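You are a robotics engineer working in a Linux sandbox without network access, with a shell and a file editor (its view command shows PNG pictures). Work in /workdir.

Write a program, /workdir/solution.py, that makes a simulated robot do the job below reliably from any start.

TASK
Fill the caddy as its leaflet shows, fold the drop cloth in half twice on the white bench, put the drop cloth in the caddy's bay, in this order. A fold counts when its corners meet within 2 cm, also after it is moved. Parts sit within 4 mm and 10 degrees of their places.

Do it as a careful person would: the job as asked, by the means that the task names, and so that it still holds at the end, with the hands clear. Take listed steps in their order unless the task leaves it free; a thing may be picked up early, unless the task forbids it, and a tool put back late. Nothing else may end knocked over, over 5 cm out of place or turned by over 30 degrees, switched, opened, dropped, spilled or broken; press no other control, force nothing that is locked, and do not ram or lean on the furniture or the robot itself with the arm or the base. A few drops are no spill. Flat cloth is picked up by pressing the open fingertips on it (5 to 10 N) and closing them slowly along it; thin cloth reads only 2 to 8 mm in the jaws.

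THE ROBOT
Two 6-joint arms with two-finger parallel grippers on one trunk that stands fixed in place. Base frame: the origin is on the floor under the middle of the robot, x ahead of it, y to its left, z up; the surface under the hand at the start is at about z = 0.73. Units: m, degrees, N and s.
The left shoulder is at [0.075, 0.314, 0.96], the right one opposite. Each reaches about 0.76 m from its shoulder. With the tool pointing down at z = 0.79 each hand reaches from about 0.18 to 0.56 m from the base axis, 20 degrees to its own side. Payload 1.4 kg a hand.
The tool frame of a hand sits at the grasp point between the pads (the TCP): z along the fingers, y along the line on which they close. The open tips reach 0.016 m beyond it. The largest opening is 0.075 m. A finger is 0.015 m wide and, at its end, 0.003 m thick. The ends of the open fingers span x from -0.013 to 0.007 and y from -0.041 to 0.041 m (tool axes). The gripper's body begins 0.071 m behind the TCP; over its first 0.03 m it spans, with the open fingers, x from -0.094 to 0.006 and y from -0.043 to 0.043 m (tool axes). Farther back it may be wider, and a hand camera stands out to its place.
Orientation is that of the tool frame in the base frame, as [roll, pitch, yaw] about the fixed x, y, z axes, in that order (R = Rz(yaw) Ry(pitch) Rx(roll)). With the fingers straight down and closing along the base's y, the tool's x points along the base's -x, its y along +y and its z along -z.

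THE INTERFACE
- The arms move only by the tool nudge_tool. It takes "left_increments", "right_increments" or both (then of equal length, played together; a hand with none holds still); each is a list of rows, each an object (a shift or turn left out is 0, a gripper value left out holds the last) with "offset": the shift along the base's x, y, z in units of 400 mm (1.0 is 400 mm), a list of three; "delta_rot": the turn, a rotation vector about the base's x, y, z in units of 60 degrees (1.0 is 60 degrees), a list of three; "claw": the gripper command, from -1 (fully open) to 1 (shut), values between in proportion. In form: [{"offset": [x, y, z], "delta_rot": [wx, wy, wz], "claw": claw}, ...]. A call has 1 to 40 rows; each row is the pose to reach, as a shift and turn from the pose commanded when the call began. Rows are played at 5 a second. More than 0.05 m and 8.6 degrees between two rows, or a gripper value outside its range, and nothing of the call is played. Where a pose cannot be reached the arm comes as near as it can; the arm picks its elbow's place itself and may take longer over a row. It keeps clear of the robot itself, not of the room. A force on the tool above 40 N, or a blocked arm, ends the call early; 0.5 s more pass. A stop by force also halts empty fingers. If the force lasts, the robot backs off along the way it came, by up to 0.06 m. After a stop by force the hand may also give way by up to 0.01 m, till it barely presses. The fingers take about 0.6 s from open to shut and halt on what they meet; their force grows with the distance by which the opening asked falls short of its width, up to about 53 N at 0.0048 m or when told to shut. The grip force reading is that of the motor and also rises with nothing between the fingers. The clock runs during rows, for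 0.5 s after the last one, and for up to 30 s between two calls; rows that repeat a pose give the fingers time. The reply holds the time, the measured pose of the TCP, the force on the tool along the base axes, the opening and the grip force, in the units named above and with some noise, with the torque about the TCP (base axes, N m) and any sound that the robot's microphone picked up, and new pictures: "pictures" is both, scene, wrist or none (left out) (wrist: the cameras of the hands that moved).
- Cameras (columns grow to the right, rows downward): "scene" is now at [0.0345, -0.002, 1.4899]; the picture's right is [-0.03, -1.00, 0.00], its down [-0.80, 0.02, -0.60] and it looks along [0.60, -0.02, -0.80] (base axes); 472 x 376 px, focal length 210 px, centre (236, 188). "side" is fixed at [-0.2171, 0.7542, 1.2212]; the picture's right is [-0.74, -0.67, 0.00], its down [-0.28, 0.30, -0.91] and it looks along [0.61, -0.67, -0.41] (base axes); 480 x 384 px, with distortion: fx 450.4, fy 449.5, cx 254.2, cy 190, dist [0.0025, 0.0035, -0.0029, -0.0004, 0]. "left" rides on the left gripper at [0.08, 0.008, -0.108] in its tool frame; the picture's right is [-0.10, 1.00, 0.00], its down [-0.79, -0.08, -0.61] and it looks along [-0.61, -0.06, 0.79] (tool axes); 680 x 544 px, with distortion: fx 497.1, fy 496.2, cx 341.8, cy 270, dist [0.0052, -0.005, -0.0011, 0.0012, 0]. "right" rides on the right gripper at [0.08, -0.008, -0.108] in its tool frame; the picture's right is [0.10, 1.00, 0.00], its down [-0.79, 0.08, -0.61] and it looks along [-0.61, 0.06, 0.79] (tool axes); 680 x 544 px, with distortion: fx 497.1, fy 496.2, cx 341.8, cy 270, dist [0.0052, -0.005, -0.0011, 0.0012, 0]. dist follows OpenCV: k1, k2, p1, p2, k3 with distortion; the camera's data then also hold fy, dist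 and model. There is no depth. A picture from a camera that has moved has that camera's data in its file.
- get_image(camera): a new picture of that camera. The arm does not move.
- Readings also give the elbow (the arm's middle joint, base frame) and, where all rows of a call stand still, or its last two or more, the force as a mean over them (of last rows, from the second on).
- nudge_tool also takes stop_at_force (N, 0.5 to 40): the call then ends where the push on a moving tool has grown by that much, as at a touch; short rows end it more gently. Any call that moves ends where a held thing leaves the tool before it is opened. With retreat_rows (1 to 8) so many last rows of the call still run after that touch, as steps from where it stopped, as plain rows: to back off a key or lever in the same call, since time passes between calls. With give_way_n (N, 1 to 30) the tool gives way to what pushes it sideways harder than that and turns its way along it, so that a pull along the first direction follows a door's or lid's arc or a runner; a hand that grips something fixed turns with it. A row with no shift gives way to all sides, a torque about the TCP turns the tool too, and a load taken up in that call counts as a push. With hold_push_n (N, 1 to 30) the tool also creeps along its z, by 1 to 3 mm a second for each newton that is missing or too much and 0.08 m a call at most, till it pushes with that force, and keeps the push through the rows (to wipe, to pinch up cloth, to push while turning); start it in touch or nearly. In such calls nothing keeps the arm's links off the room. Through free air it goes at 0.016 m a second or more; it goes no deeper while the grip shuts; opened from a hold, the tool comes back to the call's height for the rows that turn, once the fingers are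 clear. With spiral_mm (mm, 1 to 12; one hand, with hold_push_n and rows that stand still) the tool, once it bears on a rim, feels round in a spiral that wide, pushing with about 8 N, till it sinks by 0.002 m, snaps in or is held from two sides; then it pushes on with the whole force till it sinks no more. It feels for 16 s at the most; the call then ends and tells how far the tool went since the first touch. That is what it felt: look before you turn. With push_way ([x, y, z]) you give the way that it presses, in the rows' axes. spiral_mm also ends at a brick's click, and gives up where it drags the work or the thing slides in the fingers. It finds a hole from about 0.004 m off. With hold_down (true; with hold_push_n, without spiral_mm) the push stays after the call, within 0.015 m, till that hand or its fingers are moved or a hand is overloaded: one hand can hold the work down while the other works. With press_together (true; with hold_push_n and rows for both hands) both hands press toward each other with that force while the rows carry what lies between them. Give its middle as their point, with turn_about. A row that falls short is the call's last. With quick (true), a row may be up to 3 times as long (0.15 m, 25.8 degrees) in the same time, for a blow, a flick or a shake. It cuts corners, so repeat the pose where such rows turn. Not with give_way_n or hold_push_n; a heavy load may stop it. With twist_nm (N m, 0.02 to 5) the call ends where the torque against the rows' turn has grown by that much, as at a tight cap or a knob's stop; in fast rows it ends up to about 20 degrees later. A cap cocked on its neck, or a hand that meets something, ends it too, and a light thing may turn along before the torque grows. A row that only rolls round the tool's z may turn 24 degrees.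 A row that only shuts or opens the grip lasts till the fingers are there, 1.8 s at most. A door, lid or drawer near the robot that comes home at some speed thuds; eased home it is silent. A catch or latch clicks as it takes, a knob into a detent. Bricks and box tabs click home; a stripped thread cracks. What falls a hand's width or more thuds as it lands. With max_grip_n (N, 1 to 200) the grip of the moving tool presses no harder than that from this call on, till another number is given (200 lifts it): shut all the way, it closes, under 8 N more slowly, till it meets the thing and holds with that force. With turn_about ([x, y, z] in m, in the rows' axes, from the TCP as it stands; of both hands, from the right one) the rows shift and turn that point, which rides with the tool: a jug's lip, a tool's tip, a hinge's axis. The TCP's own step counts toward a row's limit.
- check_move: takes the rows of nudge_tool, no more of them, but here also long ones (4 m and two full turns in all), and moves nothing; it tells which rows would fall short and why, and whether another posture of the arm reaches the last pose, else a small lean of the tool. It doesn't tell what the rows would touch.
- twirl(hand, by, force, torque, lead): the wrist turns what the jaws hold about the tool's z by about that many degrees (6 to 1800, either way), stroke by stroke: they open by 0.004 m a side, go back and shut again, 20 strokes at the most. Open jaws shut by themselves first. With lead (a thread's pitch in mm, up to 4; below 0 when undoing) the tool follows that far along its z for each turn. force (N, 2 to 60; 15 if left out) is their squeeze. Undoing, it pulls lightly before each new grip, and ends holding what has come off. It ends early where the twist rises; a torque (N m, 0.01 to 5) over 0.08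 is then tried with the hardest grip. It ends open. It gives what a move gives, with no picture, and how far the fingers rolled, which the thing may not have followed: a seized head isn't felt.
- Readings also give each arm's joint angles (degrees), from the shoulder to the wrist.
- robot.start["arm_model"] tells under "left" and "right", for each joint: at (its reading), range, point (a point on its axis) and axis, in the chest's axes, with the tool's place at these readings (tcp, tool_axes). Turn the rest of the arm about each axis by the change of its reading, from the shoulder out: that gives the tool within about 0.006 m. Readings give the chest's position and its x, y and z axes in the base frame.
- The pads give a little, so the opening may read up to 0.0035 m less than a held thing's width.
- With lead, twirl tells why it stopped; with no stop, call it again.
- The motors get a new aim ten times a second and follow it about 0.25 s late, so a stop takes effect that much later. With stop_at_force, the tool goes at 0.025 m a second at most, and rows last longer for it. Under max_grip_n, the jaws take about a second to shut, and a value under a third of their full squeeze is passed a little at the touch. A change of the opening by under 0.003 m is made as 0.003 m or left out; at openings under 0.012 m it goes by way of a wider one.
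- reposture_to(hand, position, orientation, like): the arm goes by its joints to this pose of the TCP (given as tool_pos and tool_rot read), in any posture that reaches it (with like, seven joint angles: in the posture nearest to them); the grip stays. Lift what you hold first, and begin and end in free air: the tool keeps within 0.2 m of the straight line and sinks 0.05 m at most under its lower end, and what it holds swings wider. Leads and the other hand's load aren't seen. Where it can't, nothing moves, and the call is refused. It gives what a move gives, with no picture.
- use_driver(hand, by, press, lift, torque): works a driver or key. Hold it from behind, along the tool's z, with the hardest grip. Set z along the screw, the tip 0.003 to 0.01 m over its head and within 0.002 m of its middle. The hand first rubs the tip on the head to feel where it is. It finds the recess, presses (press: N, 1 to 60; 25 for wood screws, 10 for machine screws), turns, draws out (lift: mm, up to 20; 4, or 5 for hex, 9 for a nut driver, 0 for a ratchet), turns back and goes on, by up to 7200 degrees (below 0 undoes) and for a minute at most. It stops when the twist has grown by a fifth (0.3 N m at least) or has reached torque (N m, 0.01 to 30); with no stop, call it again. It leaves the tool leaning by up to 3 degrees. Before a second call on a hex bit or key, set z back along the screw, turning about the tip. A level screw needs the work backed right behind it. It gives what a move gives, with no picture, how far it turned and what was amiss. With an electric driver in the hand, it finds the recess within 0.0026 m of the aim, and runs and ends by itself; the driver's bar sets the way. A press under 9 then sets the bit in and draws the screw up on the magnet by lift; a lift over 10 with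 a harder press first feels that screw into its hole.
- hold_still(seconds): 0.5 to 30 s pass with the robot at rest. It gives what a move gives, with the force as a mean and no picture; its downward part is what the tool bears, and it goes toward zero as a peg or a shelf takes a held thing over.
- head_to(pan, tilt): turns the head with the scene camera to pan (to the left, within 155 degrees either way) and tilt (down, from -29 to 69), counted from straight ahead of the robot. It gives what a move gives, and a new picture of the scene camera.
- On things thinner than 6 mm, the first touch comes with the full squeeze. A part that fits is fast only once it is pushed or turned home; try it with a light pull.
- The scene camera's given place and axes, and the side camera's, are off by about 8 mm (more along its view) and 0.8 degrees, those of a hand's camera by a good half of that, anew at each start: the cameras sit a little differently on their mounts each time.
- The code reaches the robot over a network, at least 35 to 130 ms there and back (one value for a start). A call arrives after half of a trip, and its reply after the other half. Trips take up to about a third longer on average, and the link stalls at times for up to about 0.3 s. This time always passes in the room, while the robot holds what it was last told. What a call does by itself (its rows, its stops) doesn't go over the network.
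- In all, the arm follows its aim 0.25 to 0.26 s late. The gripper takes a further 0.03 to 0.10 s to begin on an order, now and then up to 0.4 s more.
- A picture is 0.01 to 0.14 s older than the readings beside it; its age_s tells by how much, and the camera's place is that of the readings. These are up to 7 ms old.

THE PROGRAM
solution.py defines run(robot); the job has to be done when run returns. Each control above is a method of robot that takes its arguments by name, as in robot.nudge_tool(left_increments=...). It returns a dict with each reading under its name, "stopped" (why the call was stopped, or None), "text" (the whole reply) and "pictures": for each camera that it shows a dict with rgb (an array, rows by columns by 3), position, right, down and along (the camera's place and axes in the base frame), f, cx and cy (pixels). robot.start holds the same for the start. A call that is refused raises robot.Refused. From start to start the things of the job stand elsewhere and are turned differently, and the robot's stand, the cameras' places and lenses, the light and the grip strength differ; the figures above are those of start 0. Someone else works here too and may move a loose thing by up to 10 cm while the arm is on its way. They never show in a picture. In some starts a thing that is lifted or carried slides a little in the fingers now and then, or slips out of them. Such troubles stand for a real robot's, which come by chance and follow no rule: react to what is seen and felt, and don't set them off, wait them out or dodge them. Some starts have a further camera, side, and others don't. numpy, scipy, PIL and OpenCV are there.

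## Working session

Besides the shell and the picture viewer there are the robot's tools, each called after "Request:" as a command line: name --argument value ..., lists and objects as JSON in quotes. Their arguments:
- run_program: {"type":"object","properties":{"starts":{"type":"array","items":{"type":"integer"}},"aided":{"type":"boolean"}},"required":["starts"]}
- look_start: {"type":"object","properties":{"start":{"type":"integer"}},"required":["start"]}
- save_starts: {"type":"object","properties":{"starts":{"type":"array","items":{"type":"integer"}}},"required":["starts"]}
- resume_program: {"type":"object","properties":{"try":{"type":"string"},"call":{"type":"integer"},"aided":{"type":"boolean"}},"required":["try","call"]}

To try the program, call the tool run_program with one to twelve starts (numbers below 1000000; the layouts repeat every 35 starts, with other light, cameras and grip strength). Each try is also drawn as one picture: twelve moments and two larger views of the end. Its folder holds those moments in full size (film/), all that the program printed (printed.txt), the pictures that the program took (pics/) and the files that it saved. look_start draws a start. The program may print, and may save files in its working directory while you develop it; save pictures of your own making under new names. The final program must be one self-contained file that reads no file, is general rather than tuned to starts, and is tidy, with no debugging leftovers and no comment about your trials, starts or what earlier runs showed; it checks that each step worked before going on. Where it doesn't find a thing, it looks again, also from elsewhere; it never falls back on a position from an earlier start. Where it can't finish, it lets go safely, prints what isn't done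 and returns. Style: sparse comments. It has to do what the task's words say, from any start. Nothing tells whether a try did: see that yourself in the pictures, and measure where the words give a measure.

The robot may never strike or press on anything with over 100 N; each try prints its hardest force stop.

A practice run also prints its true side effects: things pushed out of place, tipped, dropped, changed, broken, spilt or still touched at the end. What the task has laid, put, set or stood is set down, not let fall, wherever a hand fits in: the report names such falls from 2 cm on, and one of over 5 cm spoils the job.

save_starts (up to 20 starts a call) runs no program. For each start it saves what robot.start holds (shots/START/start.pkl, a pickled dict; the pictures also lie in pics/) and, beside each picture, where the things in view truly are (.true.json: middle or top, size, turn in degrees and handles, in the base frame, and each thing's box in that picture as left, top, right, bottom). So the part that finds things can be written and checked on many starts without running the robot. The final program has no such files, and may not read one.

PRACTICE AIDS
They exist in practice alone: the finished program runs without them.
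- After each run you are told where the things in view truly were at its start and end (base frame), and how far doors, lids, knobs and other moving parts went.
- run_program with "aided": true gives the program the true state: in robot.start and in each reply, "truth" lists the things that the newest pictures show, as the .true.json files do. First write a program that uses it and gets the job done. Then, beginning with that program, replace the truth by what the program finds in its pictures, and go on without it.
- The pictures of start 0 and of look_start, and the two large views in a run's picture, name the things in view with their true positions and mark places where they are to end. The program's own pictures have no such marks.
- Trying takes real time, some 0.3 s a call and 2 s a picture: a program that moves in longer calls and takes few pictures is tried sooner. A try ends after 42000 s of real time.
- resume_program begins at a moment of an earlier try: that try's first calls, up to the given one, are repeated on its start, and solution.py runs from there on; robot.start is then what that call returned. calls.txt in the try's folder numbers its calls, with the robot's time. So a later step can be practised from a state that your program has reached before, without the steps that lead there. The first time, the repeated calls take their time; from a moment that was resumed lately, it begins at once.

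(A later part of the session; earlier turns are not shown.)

Request:
run_program --starts '[0,1,2,3,4,5,6,7,9,12,13,16]' --aided true

```text
start 0: the program ran to its end; ended at 200 s after 85 calls; force stops 0; side effects: none; picture: runs/016_start0/film.png
truly, at the start (base frame, m): paint caddy middle [0.477, -0.334, 0.748], turned 174.0 degrees; red paint pot middle [0.37, 0.204, 0.746], turned 5.0 degrees; yellow paint pot middle [0.491, 0.382, 0.764], turned -98.0 degrees; green paint pot middle [0.624, 0.397, 0.752], turned -158.0 degrees; blue paint pot middle [0.409, 0.296, 0.764], turned 72.0 degrees; white paint pot middle [0.642, 0.271, 0.752], turned -72.0 degrees; black paint pot middle [0.273, 0.393, 0.752], turned -167.0 degrees; stencil brush middle [0.566, 0.363, 0.791], turned -94.0 degrees; stencil brush middle [0.562, 0.311, 0.791], turned -94.0 degrees; stencil brush middle [0.558, 0.259, 0.791], turned -94.0 degrees; drop cloth middle [0.495, 0.08, 0.731], its own corners [[0.296, 0.226, 0.731], [0.297, -0.068, 0.731], [0.693, -0.066, 0.731], [0.693, 0.225, 0.731]], 99% lying open; white bench top [0.595, -0.17, 0.73], turned -90.0 degrees; caddy's bay top [0.471, -0.388, 0.736], turned 174.0 degrees; brown project board middle [0.457, 0.318, 0.745], turned -94.0 degrees
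truly, at the end (base frame, m): paint caddy middle [0.477, -0.334, 0.748], turned 174.0 degrees; red paint pot middle [0.564, -0.236, 0.758], turned -47.0 degrees; yellow paint pot middle [0.491, 0.382, 0.764], turned -98.0 degrees; green paint pot middle [0.458, -0.224, 0.758], turned -148.0 degrees; blue paint pot middle [0.409, 0.296, 0.764], turned 72.0 degrees; white paint pot middle [0.642, 0.271, 0.752], turned -72.0 degrees; black paint pot middle [0.273, 0.393, 0.752], turned -167.0 degrees; stencil brush middle [0.403, -0.23, 0.785], turned 167.0 degrees; stencil brush middle [0.562, 0.311, 0.791], turned -94.0 degrees; stencil brush middle [0.558, 0.259, 0.791], turned -94.0 degrees; drop cloth middle [0.495, 0.08, 0.731], its own corners [[0.296, 0.227, 0.731], [0.297, -0.068, 0.731], [0.693, -0.066, 0.731], [0.693, 0.225, 0.731]], 99% lying open; white bench top [0.595, -0.17, 0.73], turned -90.0 degrees; caddy's bay top [0.471, -0.388, 0.736], turned 174.0 degrees

start 1: the program ran to its end; ended at 195 s after 80 calls; force stops 0; side effects: none; picture: runs/016_start1/film.png
truly, at the start (base frame, m): paint caddy middle [0.388, -0.405, 0.748], turned -81.0 degrees; red paint pot middle [0.282, 0.275, 0.764], turned -7.0 degrees; yellow paint pot middle [0.55, 0.272, 0.745], turned 87.0 degrees; green paint pot middle [0.23, 0.196, 0.764], turned 110.0 degrees; blue paint pot middle [0.359, 0.35, 0.752], turned -53.0 degrees; black paint pot middle [0.302, 0.342, 0.752], turned 129.0 degrees; stencil brush middle [0.475, 0.298, 0.791], turned -90.0 degrees; stencil brush middle [0.475, 0.246, 0.791], turned -90.0 degrees; stencil brush middle [0.475, 0.194, 0.791], turned -90.0 degrees; drop cloth middle [0.395, -0.02, 0.731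], its own corners [[0.195, 0.127, 0.731], [0.197, -0.168, 0.731], [0.593, -0.166, 0.731], [0.593, 0.125, 0.731]], 99% lying open; white bench top [0.495, -0.27, 0.73], turned -90.0 degrees; caddy's bay top [0.442, -0.397, 0.736], turned -81.0 degrees; brown project board middle [0.37, 0.245, 0.745], turned -90.0 degrees; paint caddy leaflet middle [0.714, -0.039, 0.863], turned -90.0 degrees
truly, at the end (base frame, m): paint caddy middle [0.388, -0.405, 0.748], turned -81.0 degrees; red paint pot middle [0.27, -0.346, 0.758], turned -15.0 degrees; yellow paint pot middle [0.55, 0.272, 0.745], turned 87.0 degrees; green paint pot middle [0.229, 0.199, 0.764], turned 110.0 degrees; blue paint pot middle [0.359, 0.35, 0.752], turned -53.0 degrees; white paint pot middle [0.227, -0.406, 0.758], turned -14.0 degrees; black paint pot middle [0.235, -0.458, 0.758], turned -99.0 degrees; stencil brush middle [0.475, 0.299, 0.791], turned -91.0 degrees; stencil brush middle [0.474, 0.247, 0.791], turned -91.0 degrees; stencil brush middle [0.474, 0.195, 0.791], turned -91.0 degrees; drop cloth middle [0.395, -0.02, 0.731], its own corners [[0.195, 0.127, 0.731], [0.197, -0.168, 0.731], [0.593, -0.166, 0.731], [0.593, 0.125, 0.731]], 99% lying open; white bench top [0.495, -0.27, 0.73], turned -90.0 degrees; caddy's bay top [0.442, -0.397, 0.736], turned -81.0 degrees

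start 2: the program ran to its end; ended at 274 s after 78 calls; force stops 0; side effects: none; picture: runs/016_start2/film.png
truly, at the start (base frame, m): paint caddy middle [0.532, -0.352, 0.748], turned -73.0 degrees; red paint pot middle [0.638, 0.333, 0.745], turned 95.0 degrees; yellow paint pot middle [0.51, 0.31, 0.764], turned 71.0 degrees; green paint pot middle [0.354, 0.388, 0.745], turned 7.0 degrees; blue paint pot middle [0.295, 0.261, 0.752], turned -104.0 degrees; white paint pot middle [0.542, 0.205, 0.752], turned -159.0 degrees; black paint pot middle [0.552, 0.422, 0.752], turned 22.0 degrees; stencil brush middle [0.557, 0.351, 0.791], turned -84.0 degrees; stencil brush middle [0.563, 0.3, 0.791], turned -84.0 degrees; stencil brush middle [0.568, 0.248, 0.791], turned -84.0 degrees; drop cloth middle [0.445, 0.03, 0.731], its own corners [[0.245, 0.177, 0.731], [0.247, -0.118, 0.731], [0.643, -0.116, 0.731], [0.643, 0.175, 0.731]], 99% lying open; white bench top [0.545, -0.22, 0.73], turned -90.0 degrees; caddy's bay top [0.585, -0.336, 0.736], turned -73.0 degrees; brown project board middle [0.459, 0.288, 0.745], turned -84.0 degrees
truly, at the end (base frame, m): paint caddy middle [0.532, -0.352, 0.748], turned -73.0 degrees; red paint pot middle [0.638, 0.333, 0.745], turned 95.0 degrees; yellow paint pot middle [0.509, 0.31, 0.764], turned 71.0 degrees; green paint pot middle [0.44, -0.412, 0.758], turned 84.0 degrees; blue paint pot middle [0.295, 0.261, 0.752], turned -104.0 degrees; white paint pot middle [0.542, 0.205, 0.752], turned -159.0 degrees; black paint pot middle [0.552, 0.422, 0.752], turned 22.0 degrees; stencil brush middle [0.557, 0.351, 0.791], turned -84.0 degrees; stencil brush middle [0.431, -0.472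, 0.785], turned 166.0 degrees; stencil brush middle [0.568, 0.248, 0.791], turned -84.0 degrees; drop cloth middle [0.445, 0.03, 0.731], its own corners [[0.245, 0.177, 0.731], [0.247, -0.118, 0.731], [0.643, -0.116, 0.731], [0.643, 0.175, 0.731]], 99% lying open; white bench top [0.545, -0.22, 0.73], turned -90.0 degrees; caddy's bay top [0.585, -0.336, 0.736], turned -73.0 degrees; brown project board middle [0.458, 0.288, 0.745], turned -84.0 degrees

start 3: the program ran to its end; ended at 213 s after 60 calls; force stops 0; side effects: none; picture: runs/016_start3/film.png
truly, at the start (base frame, m): paint caddy middle [0.483, -0.323, 0.748], turned 82.0 degrees; red paint pot middle [0.518, 0.361, 0.752], turned 51.0 degrees; yellow paint pot middle [0.646, 0.196, 0.752], turned -145.0 degrees; green paint pot middle [0.62, 0.272, 0.752], turned 55.0 degrees; blue paint pot middle [0.488, 0.179, 0.764], turned -91.0 degrees; white paint pot middle [0.393, 0.356, 0.745], turned 176.0 degrees; black paint pot middle [0.305, 0.362, 0.752], turned -56.0 degrees; stencil brush middle [0.543, 0.273, 0.791], turned -94.0 degrees; stencil brush middle [0.539, 0.221, 0.791], turned -94.0 degrees; stencil brush middle [0.535, 0.169, 0.791], turned -94.0 degrees; drop cloth middle [0.495, -0.02, 0.731], its own corners [[0.295, 0.127, 0.731], [0.297, -0.168, 0.731], [0.693, -0.166, 0.731], [0.693, 0.125, 0.731]], 99% lying open; white bench top [0.595, -0.27, 0.73], turned -90.0 degrees; caddy's bay top [0.428, -0.316, 0.736], turned 82.0 degrees; brown project board middle [0.434, 0.229, 0.745], turned -94.0 degrees
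truly, at the end (base frame, m): paint caddy middle [0.483, -0.323, 0.748], turned 82.0 degrees; red paint pot middle [0.518, 0.361, 0.752], turned 51.0 degrees; yellow paint pot middle [0.646, 0.196, 0.752], turned -145.0 degrees; green paint pot middle [0.62, 0.272, 0.752], turned 55.0 degrees; blue paint pot middle [0.63, -0.421, 0.758], turned -161.0 degrees; white paint pot middle [0.393, 0.356, 0.745], turned 176.0 degrees; black paint pot middle [0.645, -0.316, 0.758], turned 175.0 degrees; stencil brush middle [0.546, 0.276, 0.791], turned -93.0 degrees; stencil brush middle [0.541, 0.217, 0.791], turned -95.0 degrees; stencil brush middle [0.535, 0.169, 0.791], turned -94.0 degrees; drop cloth middle [0.495, -0.02, 0.731], its own corners [[0.295, 0.127, 0.731], [0.297, -0.168, 0.731], [0.693, -0.166, 0.731], [0.693, 0.125, 0.731]], 99% lying open; white bench top [0.595, -0.27, 0.73], turned -90.0 degrees; caddy's bay top [0.428, -0.316, 0.736], turned 82.0 degrees; paint caddy leaflet middle [0.819, 0.039, 0.863], turned -90.0 degrees

start 4: the program ran to its end; ended at 199 s after 73 calls; force stops 0; side effects: none; picture: runs/016_start4/film.png
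truly, at the start (base frame, m): paint caddy middle [0.398, -0.36, 0.748], turned -153.0 degrees; red paint pot middle [0.535, 0.333, 0.752], turned 75.0 degrees; yellow paint pot middle [0.27, 0.401, 0.752], turned 2.0 degrees; green paint pot middle [0.279, 0.333, 0.764], turned 177.0 degrees; blue paint pot middle [0.203, 0.309, 0.764], turned -104.0 degrees; white paint pot middle [0.294, 0.187, 0.746], turned -6.0 degrees; black paint pot middle [0.481, 0.147, 0.746], turned 8.0 degrees; stencil brush middle [0.45, 0.336, 0.791], turned -98.0 degrees; stencil brush middle [0.443, 0.285, 0.791], turned -98.0 degrees; stencil brush middle [0.436, 0.233, 0.791], turned -98.0 degrees; drop cloth middle [0.406, 0.027, 0.731], its own corners [[0.209, 0.178, 0.731], [0.205, -0.117, 0.731], [0.601, -0.123, 0.731], [0.607, 0.167, 0.731]], 100% lying open; white bench top [0.495, -0.22, 0.73], turned -90.0 degrees; caddy's bay top [0.423, -0.409, 0.736], turned -153.0 degrees; brown project board middle [0.339, 0.299, 0.745], turned -98.0 degrees; paint caddy leaflet middle [0.718, 0.006, 0.863], turned -90.0 degrees
truly, at the end (base frame, m): paint caddy middle [0.398, -0.36, 0.748], turned -153.0 degrees; red paint pot middle [0.535, 0.333, 0.752], turned 75.0 degrees; yellow paint pot middle [0.27, 0.401, 0.752], turned 2.0 degrees; green paint pot middle [0.279, 0.333, 0.764], turned 177.0 degrees; blue paint pot middle [0.395, -0.183, 0.758], turned -63.0 degrees; white paint pot middle [0.293, 0.187, 0.746], turned -7.0 degrees; black paint pot middle [0.3, -0.231, 0.758], turned -108.0 degrees; stencil brush middle [0.45, 0.335, 0.791], turned -98.0 degrees; stencil brush middle [0.263, -0.278, 0.785], turned -159.0 degrees; stencil brush middle [0.435, 0.232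, 0.791], turned -98.0 degrees; drop cloth middle [0.405, 0.025, 0.731], its own corners [[0.209, 0.176, 0.732], [0.207, -0.118, 0.731], [0.599, -0.124, 0.731], [0.606, 0.168, 0.731]], 100% lying open; white bench top [0.495, -0.22, 0.73], turned -90.0 degrees; caddy's bay top [0.423, -0.409, 0.736], turned -153.0 degrees; brown project board middle [0.339, 0.299, 0.745], turned -98.0 degrees

start 5: the program ran to its end; ended at 60 s after 12 calls; force stops 0; side effects: none; picture: runs/016_start5/film.png
truly, at the start (base frame, m): paint caddy middle [0.509, -0.343, 0.748], turned 167.0 degrees; red paint pot middle [0.387, 0.524, 0.752], turned 116.0 degrees; yellow paint pot middle [0.31, 0.499, 0.752], turned -164.0 degrees; green paint pot middle [0.612, 0.471, 0.745], turned -72.0 degrees; blue paint pot middle [0.448, 0.435, 0.764], turned 38.0 degrees; white paint pot middle [0.331, 0.28, 0.753], turned -127.0 degrees; black paint pot middle [0.325, 0.405, 0.764], turned 84.0 degrees; stencil brush middle [0.535, 0.432, 0.791], turned -87.0 degrees; stencil brush middle [0.538, 0.38, 0.791], turned -87.0 degrees; stencil brush middle [0.541, 0.328, 0.791], turned -87.0 degrees; drop cloth middle [0.445, 0.13, 0.731], its own corners [[0.245, 0.277, 0.731], [0.247, -0.018, 0.731], [0.643, -0.016, 0.731], [0.643, 0.275, 0.731]], 99% lying open; white bench top [0.545, -0.12, 0.73], turned -90.0 degrees; brown project board middle [0.433, 0.375, 0.745], turned -87.0 degrees
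truly, at the end (base frame, m): paint caddy middle [0.509, -0.343, 0.748], turned 167.0 degrees; red paint pot middle [0.387, 0.524, 0.752], turned 116.0 degrees; yellow paint pot middle [0.31, 0.499, 0.752], turned -164.0 degrees; green paint pot middle [0.287, 0.135, 0.746], turned -43.0 degrees; blue paint pot middle [0.448, 0.435, 0.764], turned 38.0 degrees; white paint pot middle [0.331, 0.28, 0.753], turned -127.0 degrees; black paint pot middle [0.325, 0.405, 0.764], turned 84.0 degrees; stencil brush middle [0.535, 0.432, 0.791], turned -87.0 degrees; stencil brush middle [0.538, 0.38, 0.791], turned -87.0 degrees; stencil brush middle [0.541, 0.328, 0.791], turned -87.0 degrees; drop cloth middle [0.445, 0.13, 0.731], its own corners [[0.245, 0.277, 0.731], [0.247, -0.018, 0.731], [0.643, -0.016, 0.731], [0.643, 0.275, 0.731]], 99% lying open; white bench top [0.545, -0.12, 0.73], turned -90.0 degrees; caddy's bay top [0.497, -0.396, 0.736], turned 167.0 degrees; brown project board middle [0.433, 0.375, 0.745], turned -87.0 degrees
ERR

start 6: the program ran to its end; ended at 150 s after 61 calls; force stops 0; side effects: none; picture: runs/016_start6/film.png
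truly, at the start (base frame, m): paint caddy middle [0.516, -0.459, 0.748], turned -179.0 degrees; red paint pot middle [0.415, 0.311, 0.764], turned 32.0 degrees; yellow paint pot middle [0.267, 0.342, 0.752], turned 85.0 degrees; green paint pot middle [0.601, 0.346, 0.752], turned 9.0 degrees; blue paint pot middle [0.332, 0.358, 0.752], turned 160.0 degrees; white paint pot middle [0.623, 0.158, 0.752], turned -1.0 degrees; black paint pot middle [0.503, 0.158, 0.752], turned -47.0 degrees; stencil brush middle [0.55, 0.302, 0.791], turned -90.0 degrees; stencil brush middle [0.55, 0.25, 0.791], turned -90.0 degrees; stencil brush middle [0.55, 0.198, 0.791], turned -90.0 degrees; drop cloth middle [0.495, -0.02, 0.731], its own corners [[0.295, 0.127, 0.731], [0.297, -0.168, 0.731], [0.693, -0.166, 0.731], [0.693, 0.125, 0.731]], 99% lying open; white bench top [0.595, -0.27, 0.73], turned -90.0 degrees; caddy's bay top [0.517, -0.514, 0.736], turned -179.0 degrees; brown project board middle [0.445, 0.25, 0.745], turned -90.0 degrees
truly, at the end (base frame, m): paint caddy middle [0.516, -0.459, 0.748], turned -179.0 degrees; red paint pot middle [0.415, 0.311, 0.764], turned 32.0 degrees; yellow paint pot middle [0.538, -0.351, 0.758], turned 5.0 degrees; green paint pot middle [0.601, 0.346, 0.752], turned 9.0 degrees; blue paint pot middle [0.332, 0.358, 0.752], turned 160.0 degrees; white paint pot middle [0.623, 0.158, 0.752], turned -1.0 degrees; black paint pot middle [0.485, -0.3, 0.758], turned -97.0 degrees; stencil brush middle [0.55, 0.302, 0.791], turned -90.0 degrees; stencil brush middle [0.431, -0.327, 0.785], turned -170.0 degrees; stencil brush middle [0.55, 0.198, 0.791], turned -90.0 degrees; drop cloth middle [0.495, -0.02, 0.731], its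 own corners [[0.295, 0.127, 0.731], [0.297, -0.168, 0.731], [0.693, -0.166, 0.731], [0.693, 0.125, 0.731]], 99% lying open; white bench top [0.595, -0.27, 0.73], turned -90.0 degrees; caddy's bay top [0.517, -0.514, 0.736], turned -179.0 degrees

start 7: the program ran to its end; ended at 204 s after 143 calls; force stops 0; side effects: none; picture: runs/016_start7/film.png
truly, at the start (base frame, m): paint caddy middle [0.419, -0.316, 0.748], turned -94.0 degrees; red paint pot middle [0.333, 0.286, 0.764], turned 71.0 degrees; yellow paint pot middle [0.566, 0.276, 0.752], turned 147.0 degrees; green paint pot middle [0.38, 0.372, 0.752], turned 52.0 degrees; blue paint pot middle [0.483, 0.399, 0.752], turned -45.0 degrees; white paint pot middle [0.235, 0.415, 0.752], turned -143.0 degrees; black paint pot middle [0.268, 0.224, 0.764], turned -127.0 degrees; stencil brush middle [0.469, 0.334, 0.791], turned -85.0 degrees; stencil brush middle [0.474, 0.283, 0.791], turned -85.0 degrees; stencil brush middle [0.479, 0.231, 0.791], turned -85.0 degrees; drop cloth middle [0.431, 0.046, 0.732], its own corners [[0.24, 0.199, 0.75], [0.226, -0.092, 0.731], [0.623, -0.109, 0.731], [0.635, 0.181, 0.731]], 100% lying open; white bench top [0.545, -0.22, 0.73], turned -90.0 degrees; caddy's bay top [0.474, -0.319, 0.736], turned -94.0 degrees; brown project board middle [0.369, 0.273, 0.745], turned -85.0 degrees
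truly, at the end (base frame, m): paint caddy middle [0.419, -0.316, 0.748], turned -94.0 degrees; red paint pot middle [0.333, 0.286, 0.764], turned 71.0 degrees; yellow paint pot middle [0.566, 0.276, 0.752], turned 147.0 degrees; green paint pot middle [0.38, 0.372, 0.752], turned 52.0 degrees; blue paint pot middle [0.483, 0.399, 0.752], turned -45.0 degrees; white paint pot middle [0.235, 0.415, 0.752], turned -143.0 degrees; black paint pot middle [0.268, 0.224, 0.764], turned -127.0 degrees; stencil brush middle [0.469, 0.334, 0.791], turned -85.0 degrees; stencil brush middle [0.474, 0.283, 0.791], turned -85.0 degrees; stencil brush middle [0.243, -0.389, 0.785], turned 114.0 degrees; drop cloth middle [0.431, 0.046, 0.732], its own corners [[0.24, 0.199, 0.75], [0.226, -0.092, 0.731], [0.623, -0.109, 0.731], [0.635, 0.181, 0.731]], 100% lying open; white bench top [0.545, -0.22, 0.73], turned -90.0 degrees; caddy's bay top [0.474, -0.319, 0.736], turned -94.0 degrees

start 9: the program ran to its end; ended at 148 s after 67 calls; force stops 0; side effects: none; picture: runs/016_start9/film.png
truly, at the start (base frame, m): paint caddy middle [0.49, -0.295, 0.748], turned -86.0 degrees; red paint pot middle [0.347, 0.365, 0.752], turned 75.0 degrees; yellow paint pot middle [0.593, 0.386, 0.752], turned -2.0 degrees; green paint pot middle [0.468, 0.301, 0.764], turned -62.0 degrees; blue paint pot middle [0.326, 0.205, 0.764], turned -33.0 degrees; white paint pot middle [0.629, 0.299, 0.752], turned -100.0 degrees; black paint pot middle [0.463, 0.361, 0.752], turned 148.0 degrees; stencil brush middle [0.55, 0.302, 0.791], turned -90.0 degrees; stencil brush middle [0.55, 0.25, 0.791], turned -90.0 degrees; stencil brush middle [0.55, 0.198,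 0.791], turned -90.0 degrees; drop cloth middle [0.462, -0.002, 0.731], its own corners [[0.263, 0.145, 0.731], [0.264, -0.15, 0.731], [0.66, -0.148, 0.731], [0.66, 0.142, 0.731]], 99% lying open; white bench top [0.595, -0.27, 0.73], turned -90.0 degrees; caddy's bay top [0.544, -0.291, 0.736], turned -86.0 degrees; brown project board middle [0.445, 0.25, 0.745], turned -90.0 degrees
truly, at the end (base frame, m): paint caddy middle [0.489, -0.295, 0.748], turned -86.0 degrees; red paint pot middle [0.377, -0.227, 0.758], turned -27.0 degrees; yellow paint pot middle [0.593, 0.386, 0.752], turned -2.0 degrees; green paint pot middle [0.468, 0.301, 0.764], turned -62.0 degrees; blue paint pot middle [0.327, -0.23, 0.758], turned -53.0 degrees; white paint pot middle [0.629, 0.299, 0.752], turned -100.0 degrees; black paint pot middle [0.463, 0.361, 0.752], turned 148.0 degrees; stencil brush middle [0.55, 0.302, 0.791], turned -90.0 degrees; stencil brush middle [0.55, 0.25, 0.791], turned -90.0 degrees; stencil brush middle [0.324, -0.39, 0.785], turned -180.0 degrees; drop cloth middle [0.462, -0.002, 0.731], its own corners [[0.263, 0.145, 0.731], [0.264, -0.15, 0.731], [0.66, -0.148, 0.731], [0.66, 0.142, 0.731]], 99% lying open; white bench top [0.595, -0.27, 0.73], turned -90.0 degrees; caddy's bay top [0.544, -0.291, 0.736], turned -86.0 degrees

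start 12: the program ran to its end; ended at 271 s after 194 calls; force stops 0; side effects: none; picture: runs/016_start12/film.png
truly, at the start (base frame, m): paint caddy middle [0.463, -0.342, 0.748], turned -95.0 degrees; red paint pot middle [0.3, 0.4, 0.752], turned 131.0 degrees; yellow paint pot middle [0.246, 0.281, 0.764], turned 99.0 degrees; green paint pot middle [0.268, 0.222, 0.764], turned -112.0 degrees; blue paint pot middle [0.575, 0.367, 0.752], turned 54.0 degrees; white paint pot middle [0.485, 0.413, 0.752], turned -81.0 degrees; black paint pot middle [0.553, 0.236, 0.752], turned -104.0 degrees; stencil brush middle [0.487, 0.341, 0.791], turned -87.0 degrees; stencil brush middle [0.49, 0.289, 0.791], turned -87.0 degrees; stencil brush middle [0.493, 0.237, 0.791], turned -87.0 degrees; drop cloth middle [0.445, 0.03, 0.731], its own corners [[0.245, 0.177, 0.731], [0.247, -0.118, 0.731], [0.643, -0.116, 0.731], [0.643, 0.175, 0.731]], 99% lying open; white bench top [0.545, -0.22, 0.73], turned -90.0 degrees; caddy's bay top [0.518, -0.347, 0.736], turned -95.0 degrees; brown project board middle [0.385, 0.283, 0.745], turned -87.0 degrees
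truly, at the end (base frame, m): paint caddy middle [0.463, -0.342, 0.748], turned -95.0 degrees; red paint pot middle [0.3, 0.4, 0.752], turned 131.0 degrees; yellow paint pot middle [0.246, 0.281, 0.764], turned 99.0 degrees; green paint pot middle [0.355, -0.362, 0.758], turned 169.0 degrees; blue paint pot middle [0.575, 0.367, 0.752], turned 54.0 degrees; white paint pot middle [0.485, 0.413, 0.752], turned -81.0 degrees; black paint pot middle [0.553, 0.236, 0.752], turned -104.0 degrees; stencil brush middle [0.361, -0.417, 0.785], turned 154.0 degrees; stencil brush middle [0.49, 0.289, 0.791], turned -87.0 degrees; stencil brush middle [0.493, 0.237, 0.791], turned -87.0 degrees; drop cloth middle [0.445, 0.03, 0.731], its own corners [[0.245, 0.177, 0.731], [0.247, -0.118, 0.731], [0.643, -0.116, 0.731], [0.643, 0.175, 0.731]], 99% lying open; white bench top [0.545, -0.22, 0.73], turned -90.0 degrees; caddy's bay top [0.518, -0.347, 0.736], turned -95.0 degrees

start 13: the program ran to its end; ended at 218 s after 87 calls; force stops 0; side effects: none; picture: runs/016_start13/film.png
truly, at the start (base frame, m): paint caddy middle [0.467, -0.285, 0.748], turned -172.0 degrees; red paint pot middle [0.314, 0.478, 0.752], turned 119.0 degrees; yellow paint pot middle [0.387, 0.371, 0.764], turned -169.0 degrees; green paint pot middle [0.574, 0.453, 0.752], turned -55.0 degrees; blue paint pot middle [0.566, 0.374, 0.752], turned -176.0 degrees; white paint pot middle [0.475, 0.53, 0.752], turned -91.0 degrees; black paint pot middle [0.427, 0.317, 0.764], turned -116.0 degrees; stencil brush middle [0.486, 0.424, 0.791], turned -94.0 degrees; stencil brush middle [0.483, 0.372, 0.791], turned -94.0 degrees; stencil brush middle [0.479,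 0.32, 0.791], turned -94.0 degrees; drop cloth middle [0.445, 0.13, 0.731], its own corners [[0.245, 0.277, 0.731], [0.247, -0.018, 0.731], [0.643, -0.016, 0.731], [0.643, 0.275, 0.731]], 99% lying open; white bench top [0.545, -0.12, 0.73], turned -90.0 degrees; caddy's bay top [0.474, -0.34, 0.736], turned -172.0 degrees; brown project board middle [0.378, 0.38, 0.745], turned -94.0 degrees
truly, at the end (base frame, m): paint caddy middle [0.467, -0.285, 0.748], turned -172.0 degrees; red paint pot middle [0.314, 0.478, 0.752], turned 119.0 degrees; yellow paint pot middle [0.388, 0.371, 0.764], turned -169.0 degrees; green paint pot middle [0.574, 0.453, 0.752], turned -55.0 degrees; blue paint pot middle [0.566, 0.374, 0.752], turned -176.0 degrees; white paint pot middle [0.475, 0.53, 0.752], turned -91.0 degrees; black paint pot middle [0.415, -0.132, 0.758], turned -157.0 degrees; stencil brush middle [0.371, -0.203, 0.785], turned -174.0 degrees; stencil brush middle [0.365, -0.165, 0.785], turned 176.0 degrees; stencil brush middle [0.479, 0.321, 0.791], turned -94.0 degrees; drop cloth middle [0.445, 0.13, 0.731], its own corners [[0.245, 0.277, 0.731], [0.247, -0.018, 0.731], [0.643, -0.016, 0.731], [0.643, 0.275, 0.731]], 99% lying open; white bench top [0.545, -0.12, 0.73], turned -90.0 degrees; caddy's bay top [0.474, -0.34, 0.736], turned -172.0 degrees; brown project board middle [0.378, 0.38, 0.745], turned -94.0 degrees

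start 16: the program ran to its end; ended at 213 s after 50 calls; force stops 0; side effects: none; picture: runs/016_start16/film.png
truly, at the start (base frame, m): paint caddy middle [0.483, -0.393, 0.748], turned 79.0 degrees; red paint pot middle [0.581, 0.352, 0.752], turned 19.0 degrees; yellow paint pot middle [0.272, 0.334, 0.752], turned 32.0 degrees; green paint pot middle [0.412, 0.368, 0.752], turned 144.0 degrees; blue paint pot middle [0.596, 0.193, 0.752], turned -18.0 degrees; white paint pot middle [0.401, 0.254, 0.764], turned 37.0 degrees; black paint pot middle [0.237, 0.202, 0.764], turned -17.0 degrees; stencil brush middle [0.474, 0.279, 0.791], turned -95.0 degrees; stencil brush middle [0.47, 0.227, 0.791], turned -95.0 degrees; stencil brush middle [0.466, 0.176, 0.791], turned -95.0 degrees; drop cloth middle [0.445, -0.02, 0.731], its own corners [[0.245, 0.127, 0.731], [0.247, -0.168, 0.731], [0.643, -0.166, 0.731], [0.643, 0.125, 0.731]], 99% lying open; white bench top [0.545, -0.27, 0.73], turned -90.0 degrees; caddy's bay top [0.429, -0.383, 0.736], turned 79.0 degrees; brown project board middle [0.365, 0.236, 0.745], turned -95.0 degrees
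truly, at the end (base frame, m): paint caddy middle [0.483, -0.394, 0.748], turned 79.0 degrees; red paint pot middle [0.581, 0.352, 0.752], turned 19.0 degrees; yellow paint pot middle [0.272, 0.334, 0.752], turned 32.0 degrees; green paint pot middle [0.412, 0.368, 0.752], turned 144.0 degrees; blue paint pot middle [0.596, 0.193, 0.752], turned -18.0 degrees; white paint pot middle [0.635, -0.446, 0.758], turned -33.0 degrees; black paint pot middle [0.238, 0.202, 0.764], turned -17.0 degrees; stencil brush middle [0.474, 0.281, 0.791], turned -94.0 degrees; stencil brush middle [0.361, -0.203, 0.737], turned 62.0 degrees; stencil brush middle [0.466, 0.177, 0.791], turned -94.0 degrees; drop cloth middle [0.445, -0.02, 0.731], its own corners [[0.245, 0.127, 0.731], [0.247, -0.168, 0.731], [0.643, -0.166, 0.731], [0.643, 0.125, 0.731]], 99% lying open; white bench top [0.545, -0.27, 0.73], turned -90.0 degrees; caddy's bay top [0.429, -0.383, 0.736], turned 79.0 degrees; brown project board middle [0.366, 0.237, 0.745], turned -94.0 degrees
ERR
```

```bash
cd /workdir
for s in 0 1 2 3 4 5 6 7 9 12 13 16; do echo "-- $s"; grep -E '^(MOVE|TRY|SEATED|NOPLAN|DROPPED|real|[A-Za-z.]*(Error|Trouble))' runs/016_start$s/log.txt | cut -c1-150; done
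```

```text
-- 0
MOVE 0 left pitch 30 worth 0.029 [ 0.33   -0.0875  0.73  ] t 4
MOVE 0 right pitch 25 worth 0.035 [ 0.4086 -0.2244  0.736 ] t 30
TRY 0 0 4 r 0.35 aimed [ 0.7 -0.3] at [-0.4  0.4 -4.5] IN lag2 0.30
SEATED 0 [ 0.6  0.9 -0.6] [ 0. -0.  1.] t 67
MOVE red left pitch 53 worth 0.023 [ 0.33 -0.1   0.73] t 67
MOVE red right pitch 30 worth 0.030 [ 0.5673 -0.2314  0.736 ] t 103
TRY red 0 4 r 0.51 aimed [0.7 0.2] at [ 0.7  0.  -5.4] IN lag2 0.41
SEATED red [ 1.8 -2.3 -1.1] [0. 0. 1.] t 137
MOVE green left pitch 35 worth 0.024 [ 0.33 -0.1   0.73] t 137
MOVE green right pitch 25 worth 0.030 [ 0.4642 -0.2183  0.736 ] t 161
TRY green 0 6 r 0.40 aimed [-0.9  0. ] at [ 0.5  1.  -6.6] IN lag2 0.07
SEATED green [ 0.3 -0.1 -0.5] [ 0. -0.  1.] t 200
real 762 sim 199.8 done {0, 'red', 'green'}
-- 1
MOVE black left pitch 25 worth 0.025 [0.33  0.    0.731] t 4
MOVE black right pitch 25 worth 0.031 [ 0.2396 -0.4571  0.736 ] t 36
TRY black 0 4 r 0.22 aimed [-0.9 -0.2] at [-0.2 -0.6 -4.4] IN lag2 -0.03
SEATED black [ 1.3  0.7 -0.6] [-0. -0.  1.] t 75
MOVE red right pitch 35 worth 0.028 [ 0.2709 -0.3472  0.736 ] t 75
MOVE red right pitch 40 worth 0.026 [ 0.2709 -0.3472  0.736 ] t 82
MOVE red right pitch 25 worth 0.030 [ 0.2709 -0.3472  0.736 ] t 104
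TRY red 0 4 r 0.20 aimed [-0.6 -0.2] at [ 0.3  0.7 -3. ] IN lag2 0.32
SEATED red [ 0.7 -0.1 -0.6] [-0.  0.  1.] t 133
MOVE white left pitch -45 worth 0.019 [0.33  0.    0.731] t 133
MOVE white right pitch 25 worth 0.030 [ 0.2307 -0.4074  0.736 ] t 159
TRY white 0 2 r 0.18 aimed [0.  0.2] at [-0.  -0.5 -3.5] IN lag2 0.21
SEATED white [0.9 2.  0.1] [-0. -0.  1.] t 195
real 785 sim 194.8 done {'red', 'white', 'black'}
-- 2
MOVE green left pitch -52 worth 0.015 [0.305  0.0375 0.731 ] t 4
MOVE green left pitch 45 worth 0.024 [0.33  0.    0.731] t 16
MOVE green right pitch 25 worth 0.032 [ 0.4429 -0.4091  0.736 ] t 42
TRY green 0 2 r 0.37 aimed [-0.4 -0.4] at [-0.  -0.2 -5. ] IN lag2 0.19
SEATED green [ 0.9 -0.5 -0.2] [-0.  0.  1.] t 78
MOVE 1 left pitch 35 worth 0.029 [ 0.33   -0.1375  0.73  ] t 78
MOVE 1 right pitch 25 worth 0.035 [ 0.4304 -0.4698  0.736 ] t 103
TRY 1 0 6 r 0.38 aimed [-1.  -0.2] at [-0.9 -0.  -6. ] IN lag2 0.15
SEATED 1 [ 1.4 -0.7 -0.3] [-0.  0.  1.] t 145
MOVE blue right pitch 40 worth 0.030 [ 0.358  -0.3281  0.736 ] t 145
MOVE blue right pitch 40 worth 0.030 [ 0.358  -0.3281  0.736 ] t 163
MOVE blue right pitch 40 worth 0.030 [ 0.358  -0.3281  0.736 ] t 185
MOVE blue right pitch 40 worth 0.030 [ 0.358  -0.3281  0.736 ] t 207
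MOVE blue right pitch 40 worth 0.030 [ 0.358  -0.3281  0.736 ] t 229
MOVE blue right pitch 40 worth 0.030 [ 0.358  -0.3281  0.736 ] t 252
real 926 sim 273.9 done {1, 'green'}
-- 3
MOVE blue right pitch 50 worth 0.030 [ 0.621  -0.4149  0.736 ] t 4
MOVE blue right pitch 50 worth 0.030 [ 0.621  -0.4149  0.736 ] t 11
MOVE blue right pitch 50 worth 0.030 [ 0.621  -0.4149  0.736 ] t 24
TRY blue 0 3 r 0.56 aimed [ 0.8 -0.4] at [ 0.9  0.4 -4.7] IN lag2 0.23
SEATED blue [2.9 1.7 0.3] [ 0. -0.  1.] t 62
MOVE 2 right pitch 50 worth 0.028 [ 0.6583 -0.2615  0.736 ] t 62
MOVE 2 left pitch 30 worth 0.021 [0.38   0.1875 0.742 ] t 67
MOVE 2 right pitch 50 worth 0.028 [ 0.6583 -0.2615  0.736 ] t 84
MOVE 2 right pitch 50 worth 0.029 [ 0.6583 -0.2615  0.736 ] t 105
MOVE 2 left pitch 35 worth 0.021 [0.38   0.1875 0.742 ] t 118
MOVE 2 left pitch 30 worth 0.021 [0.38   0.1875 0.742 ] t 132
MOVE black left pitch 25 worth 0.025 [0.33  0.    0.731] t 137
MOVE black left pitch 25 worth 0.025 [0.33  0.    0.731] t 151
MOVE black right pitch 45 worth 0.031 [ 0.6389 -0.3133  0.736 ] t 175
TRY black 0 3 r 0.56 aimed [-0.6  0.9] at [-0.  -0.  -7.7] IN lag2 -0.02
SEATED black [ 1.7 -2.4  0.8] [ 0. -0.  1.] t 213
real 769 sim 213.2 done {'blue', 'black'}
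-- 4
MOVE black right pitch -45 worth 0.014 [ 0.2425 -0.175   0.73  ] t 4
MOVE black right pitch 25 worth 0.031 [ 0.3082 -0.2274  0.736 ] t 47
TRY black 0 1 r 0.22 aimed [-0.5  0.4] at [-0.9  0.4 -4.1] IN lag2 0.24
SEATED black [ 2.6  1.  -2.2] [0. 0. 1.] t 74
MOVE blue left pitch -30 worth 0.019 [0.33  0.    0.731] t 74
MOVE blue right pitch 25 worth 0.032 [ 0.3954 -0.1822  0.736 ] t 98
TRY blue 0 2 r 0.33 aimed [-0.6 -0.1] at [-0.5  0.3 -5.7] IN lag2 0.14
SEATED blue [-1.1 -1.5  1.6] [-0. -0.  1.] t 128
MOVE 1 left pitch 25 worth 0.028 [ 0.28   -0.1375  0.73  ] t 128
MOVE 1 right pitch 25 worth 0.034 [ 0.2681 -0.2741  0.736 ] t 162
TRY 1 0 2 r 0.18 aimed [-0.7  0.5] at [-0.7  0.8 -4.6] IN lag2 -0.16
SEATED 1 [ 2.1  0.5 -1.4] [0. 0. 1.] t 199
real 841 sim 199.1 done {1, 'blue', 'black'}
-- 5
MOVE green left pitch -67 worth 0.014 [ 0.3939 -0.0778  0.745 ] t 4
MOVE green left pitch 120 worth 0.016 [ 0.3124 -0.0788  0.745 ] t 38
real 245 sim 59.8 done set()
-- 6
MOVE yellow right pitch 50 worth 0.027 [ 0.539  -0.3526  0.736 ] t 4
MOVE yellow right pitch 50 worth 0.027 [ 0.539  -0.3526  0.736 ] t 24
TRY yellow 0 6 r 0.45 aimed [-0.8  0.2] at [ 0.   0.2 -5.4] IN lag2 0.14
SEATED yellow [ 0.8 -2.2 -0. ] [ 0. -0.  1.] t 67
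MOVE black right pitch 50 worth 0.030 [ 0.4817 -0.2976  0.736 ] t 67
TRY black 0 3 r 0.39 aimed [0.2 0.4] at [-1.2 -0.3 -5.7] IN lag2 -0.19
SEATED black [0.2 0.6 0.4] [ 0. -0.  1.] t 96
MOVE 1 left pitch 25 worth 0.029 [0.33 0.15 0.73] t 96
MOVE 1 right pitch 35 worth 0.035 [ 0.4269 -0.3273  0.736 ] t 119
TRY 1 0 2 r 0.34 aimed [-0.2 -0.7] at [-0.8  0.9 -7.3] IN lag2 -0.25
SEATED 1 [ 0.8 -2.  -0.5] [ 0. -0.  1.] t 150
real 556 sim 149.5 done {1, 'black', 'yellow'}
-- 7
MOVE red right pitch 45 worth 0.028 [ 0.3167 -0.2221  0.736 ] t 4
MOVE red right pitch 45 worth 0.028 [ 0.3167 -0.2221  0.736 ] t 27
MOVE red right pitch 45 worth 0.028 [ 0.3167 -0.2221  0.736 ] t 49
MOVE red right pitch 45 worth 0.028 [ 0.3167 -0.2221  0.736 ] t 70
MOVE red right pitch 45 worth 0.028 [ 0.3167 -0.2221  0.736 ] t 92
MOVE red right pitch 45 worth 0.028 [ 0.3167 -0.2221  0.736 ] t 114
MOVE 2 left pitch 30 worth 0.028 [ 0.33   -0.1125  0.73  ] t 135
MOVE 2 right pitch 25 worth 0.034 [ 0.245  -0.3768  0.736 ] t 158
MOVE 2 right pitch 25 worth 0.034 [ 0.245  -0.3768  0.736 ] t 170
TRY 2 0 5 r 0.19 aimed [-0.6 -0.3] at [-0.8 -0.3 -2.8] IN lag2 0.48
SEATED 2 [ 1.3  0.  -0.8] [-0.  0.  1.] t 204
real 675 sim 203.5 done {2}
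-- 9
MOVE 2 left pitch 40 worth 0.028 [ 0.33  -0.175  0.73 ] t 4
MOVE 2 right pitch 25 worth 0.035 [ 0.3185 -0.3894  0.736 ] t 29
TRY 2 0 3 r 0.26 aimed [0.2 0.5] at [-0.   0.1 -5.9] IN lag2 0.01
SEATED 2 [ 2.3  0.2 -2.4] [-0.  0.  1.] t 66
MOVE blue right pitch 30 worth 0.030 [ 0.318  -0.2321  0.736 ] t 66
TRY blue 0 2 r 0.25 aimed [-0.5  0.4] at [-0.1  0.1 -4.2] IN lag2 0.07
SEATED blue [ 2.2 -0.1 -1.6] [0. 0. 1.] t 94
MOVE red left pitch 25 worth 0.026 [0.33  0.    0.731] t 94
MOVE red right pitch 25 worth 0.032 [ 0.3691 -0.2287  0.736 ] t 118
TRY red 0 2 r 0.31 aimed [0.8 0.5] at [ 0.4 -0.4 -4.8] IN lag2 0.14
SEATED red [ 0.5 -0.4 -1.5] [0. 0. 1.] t 148
real 586 sim 148.4 done {'blue', 2, 'red'}
-- 12
MOVE green right pitch 30 worth 0.031 [ 0.3608 -0.3623  0.736 ] t 4
MOVE green right pitch 30 worth 0.031 [ 0.3608 -0.3623  0.736 ] t 16
TRY green 0 3 r 0.30 aimed [0.3 0.1] at [-0.1  0.4 -5.5] IN lag2 -0.10
SEATED green [ 1.  -0.8 -0.9] [0. 0. 1.] t 43
MOVE 0 left pitch 30 worth 0.029 [ 0.33 -0.15  0.73] t 43
MOVE 0 right pitch 25 worth 0.035 [ 0.3648 -0.4178  0.736 ] t 68
MOVE 0 right pitch 25 worth 0.035 [ 0.3675 -0.42    0.736 ] t 126
MOVE 0 right pitch 25 worth 0.035 [ 0.3675 -0.42    0.736 ] t 173
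MOVE 0 right pitch 25 worth 0.035 [ 0.3675 -0.42    0.736 ] t 221
TRY 0 0 1 r 0.32 aimed [ 0.2 -0. ] at [ 1.7  0.4 -0. ] OUT lag2 0.97
TRY 0 1 4 r 0.32 aimed [ 0.7 -0.7] at [-2.   0.9 -1.1] OUT lag2 1.10
TRY 0 2 4 r 0.32 aimed [-0.3 -0.8] at [-1.1  0.4 -5.9] IN lag2 0.10
SEATED 0 [ 0.1  1.2 -1.2] [-0.  0.  1.] t 271
real 1264 sim 271.3 done {0, 'green'}
-- 13
MOVE 0 left pitch 25 worth 0.029 [ 0.33   -0.0375  0.73  ] t 4
MOVE 0 right pitch 25 worth 0.035 [ 0.3682 -0.1933  0.736 ] t 29
TRY 0 0 4 r 0.30 aimed [-0.8  0.8] at [-0.9  0.  -4.5] IN lag2 0.17
SEATED 0 [ 2.1 -0.4  0. ] [ 0. -0.  1.] t 70
MOVE 1 left pitch 25 worth 0.029 [ 0.33   -0.0375  0.73  ] t 70
MOVE 1 right pitch 25 worth 0.035 [ 0.3602 -0.1565  0.736 ] t 99
TRY 1 0 2 r 0.31 aimed [-0.  -0.2] at [-1.3  0.1 -4.9] IN lag2 0.10
SEATED 1 [0.6 0.2 0.9] [ 0. -0.  1.] t 132
MOVE black left pitch 25 worth 0.026 [ 0.33 -0.05  0.73] t 132
MOVE black left pitch 25 worth 0.026 [ 0.33 -0.05  0.73] t 137
MOVE black right pitch 25 worth 0.032 [ 0.4113 -0.1226  0.736 ] t 168
TRY black 0 3 r 0.37 aimed [ 0.4 -0.3] at [-0.9  0.5 -4.6] IN lag2 0.32
MOVE black right pitch 25 worth 0.031 [ 0.4105 -0.1235  0.736 ] t 202
MOVE black right pitch 25 worth 0.031 [ 0.4105 -0.1235  0.736 ] t 207
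MOVE black right pitch 25 worth 0.031 [ 0.4105 -0.1235  0.736 ] t 212
real 826 sim 217.7 done {0, 1}
-- 16
MOVE white right pitch 50 worth 0.029 [ 0.6514 -0.4394  0.736 ] t 4
MOVE white right pitch 50 worth 0.028 [ 0.6514 -0.4394  0.736 ] t 11
TRY white 0 3 r 0.60 aimed [ 0.6 -0.7] at [ 0.3  0.7 -5.8] IN lag2 0.15
SEATED white [ 2.5 -2.3 -0. ] [-0.  0.  1.] t 42
MOVE 1 left pitch 40 worth 0.027 [ 0.33   -0.1875  0.73  ] t 42
MOVE 1 right pitch 45 worth 0.023 [ 0.6486 -0.3308  0.736 ] t 72
MOVE 1 left pitch -52 worth 0.009 [0.2925 0.225  0.742 ] t 101
real 752 sim 213.0 done {'white'}
```

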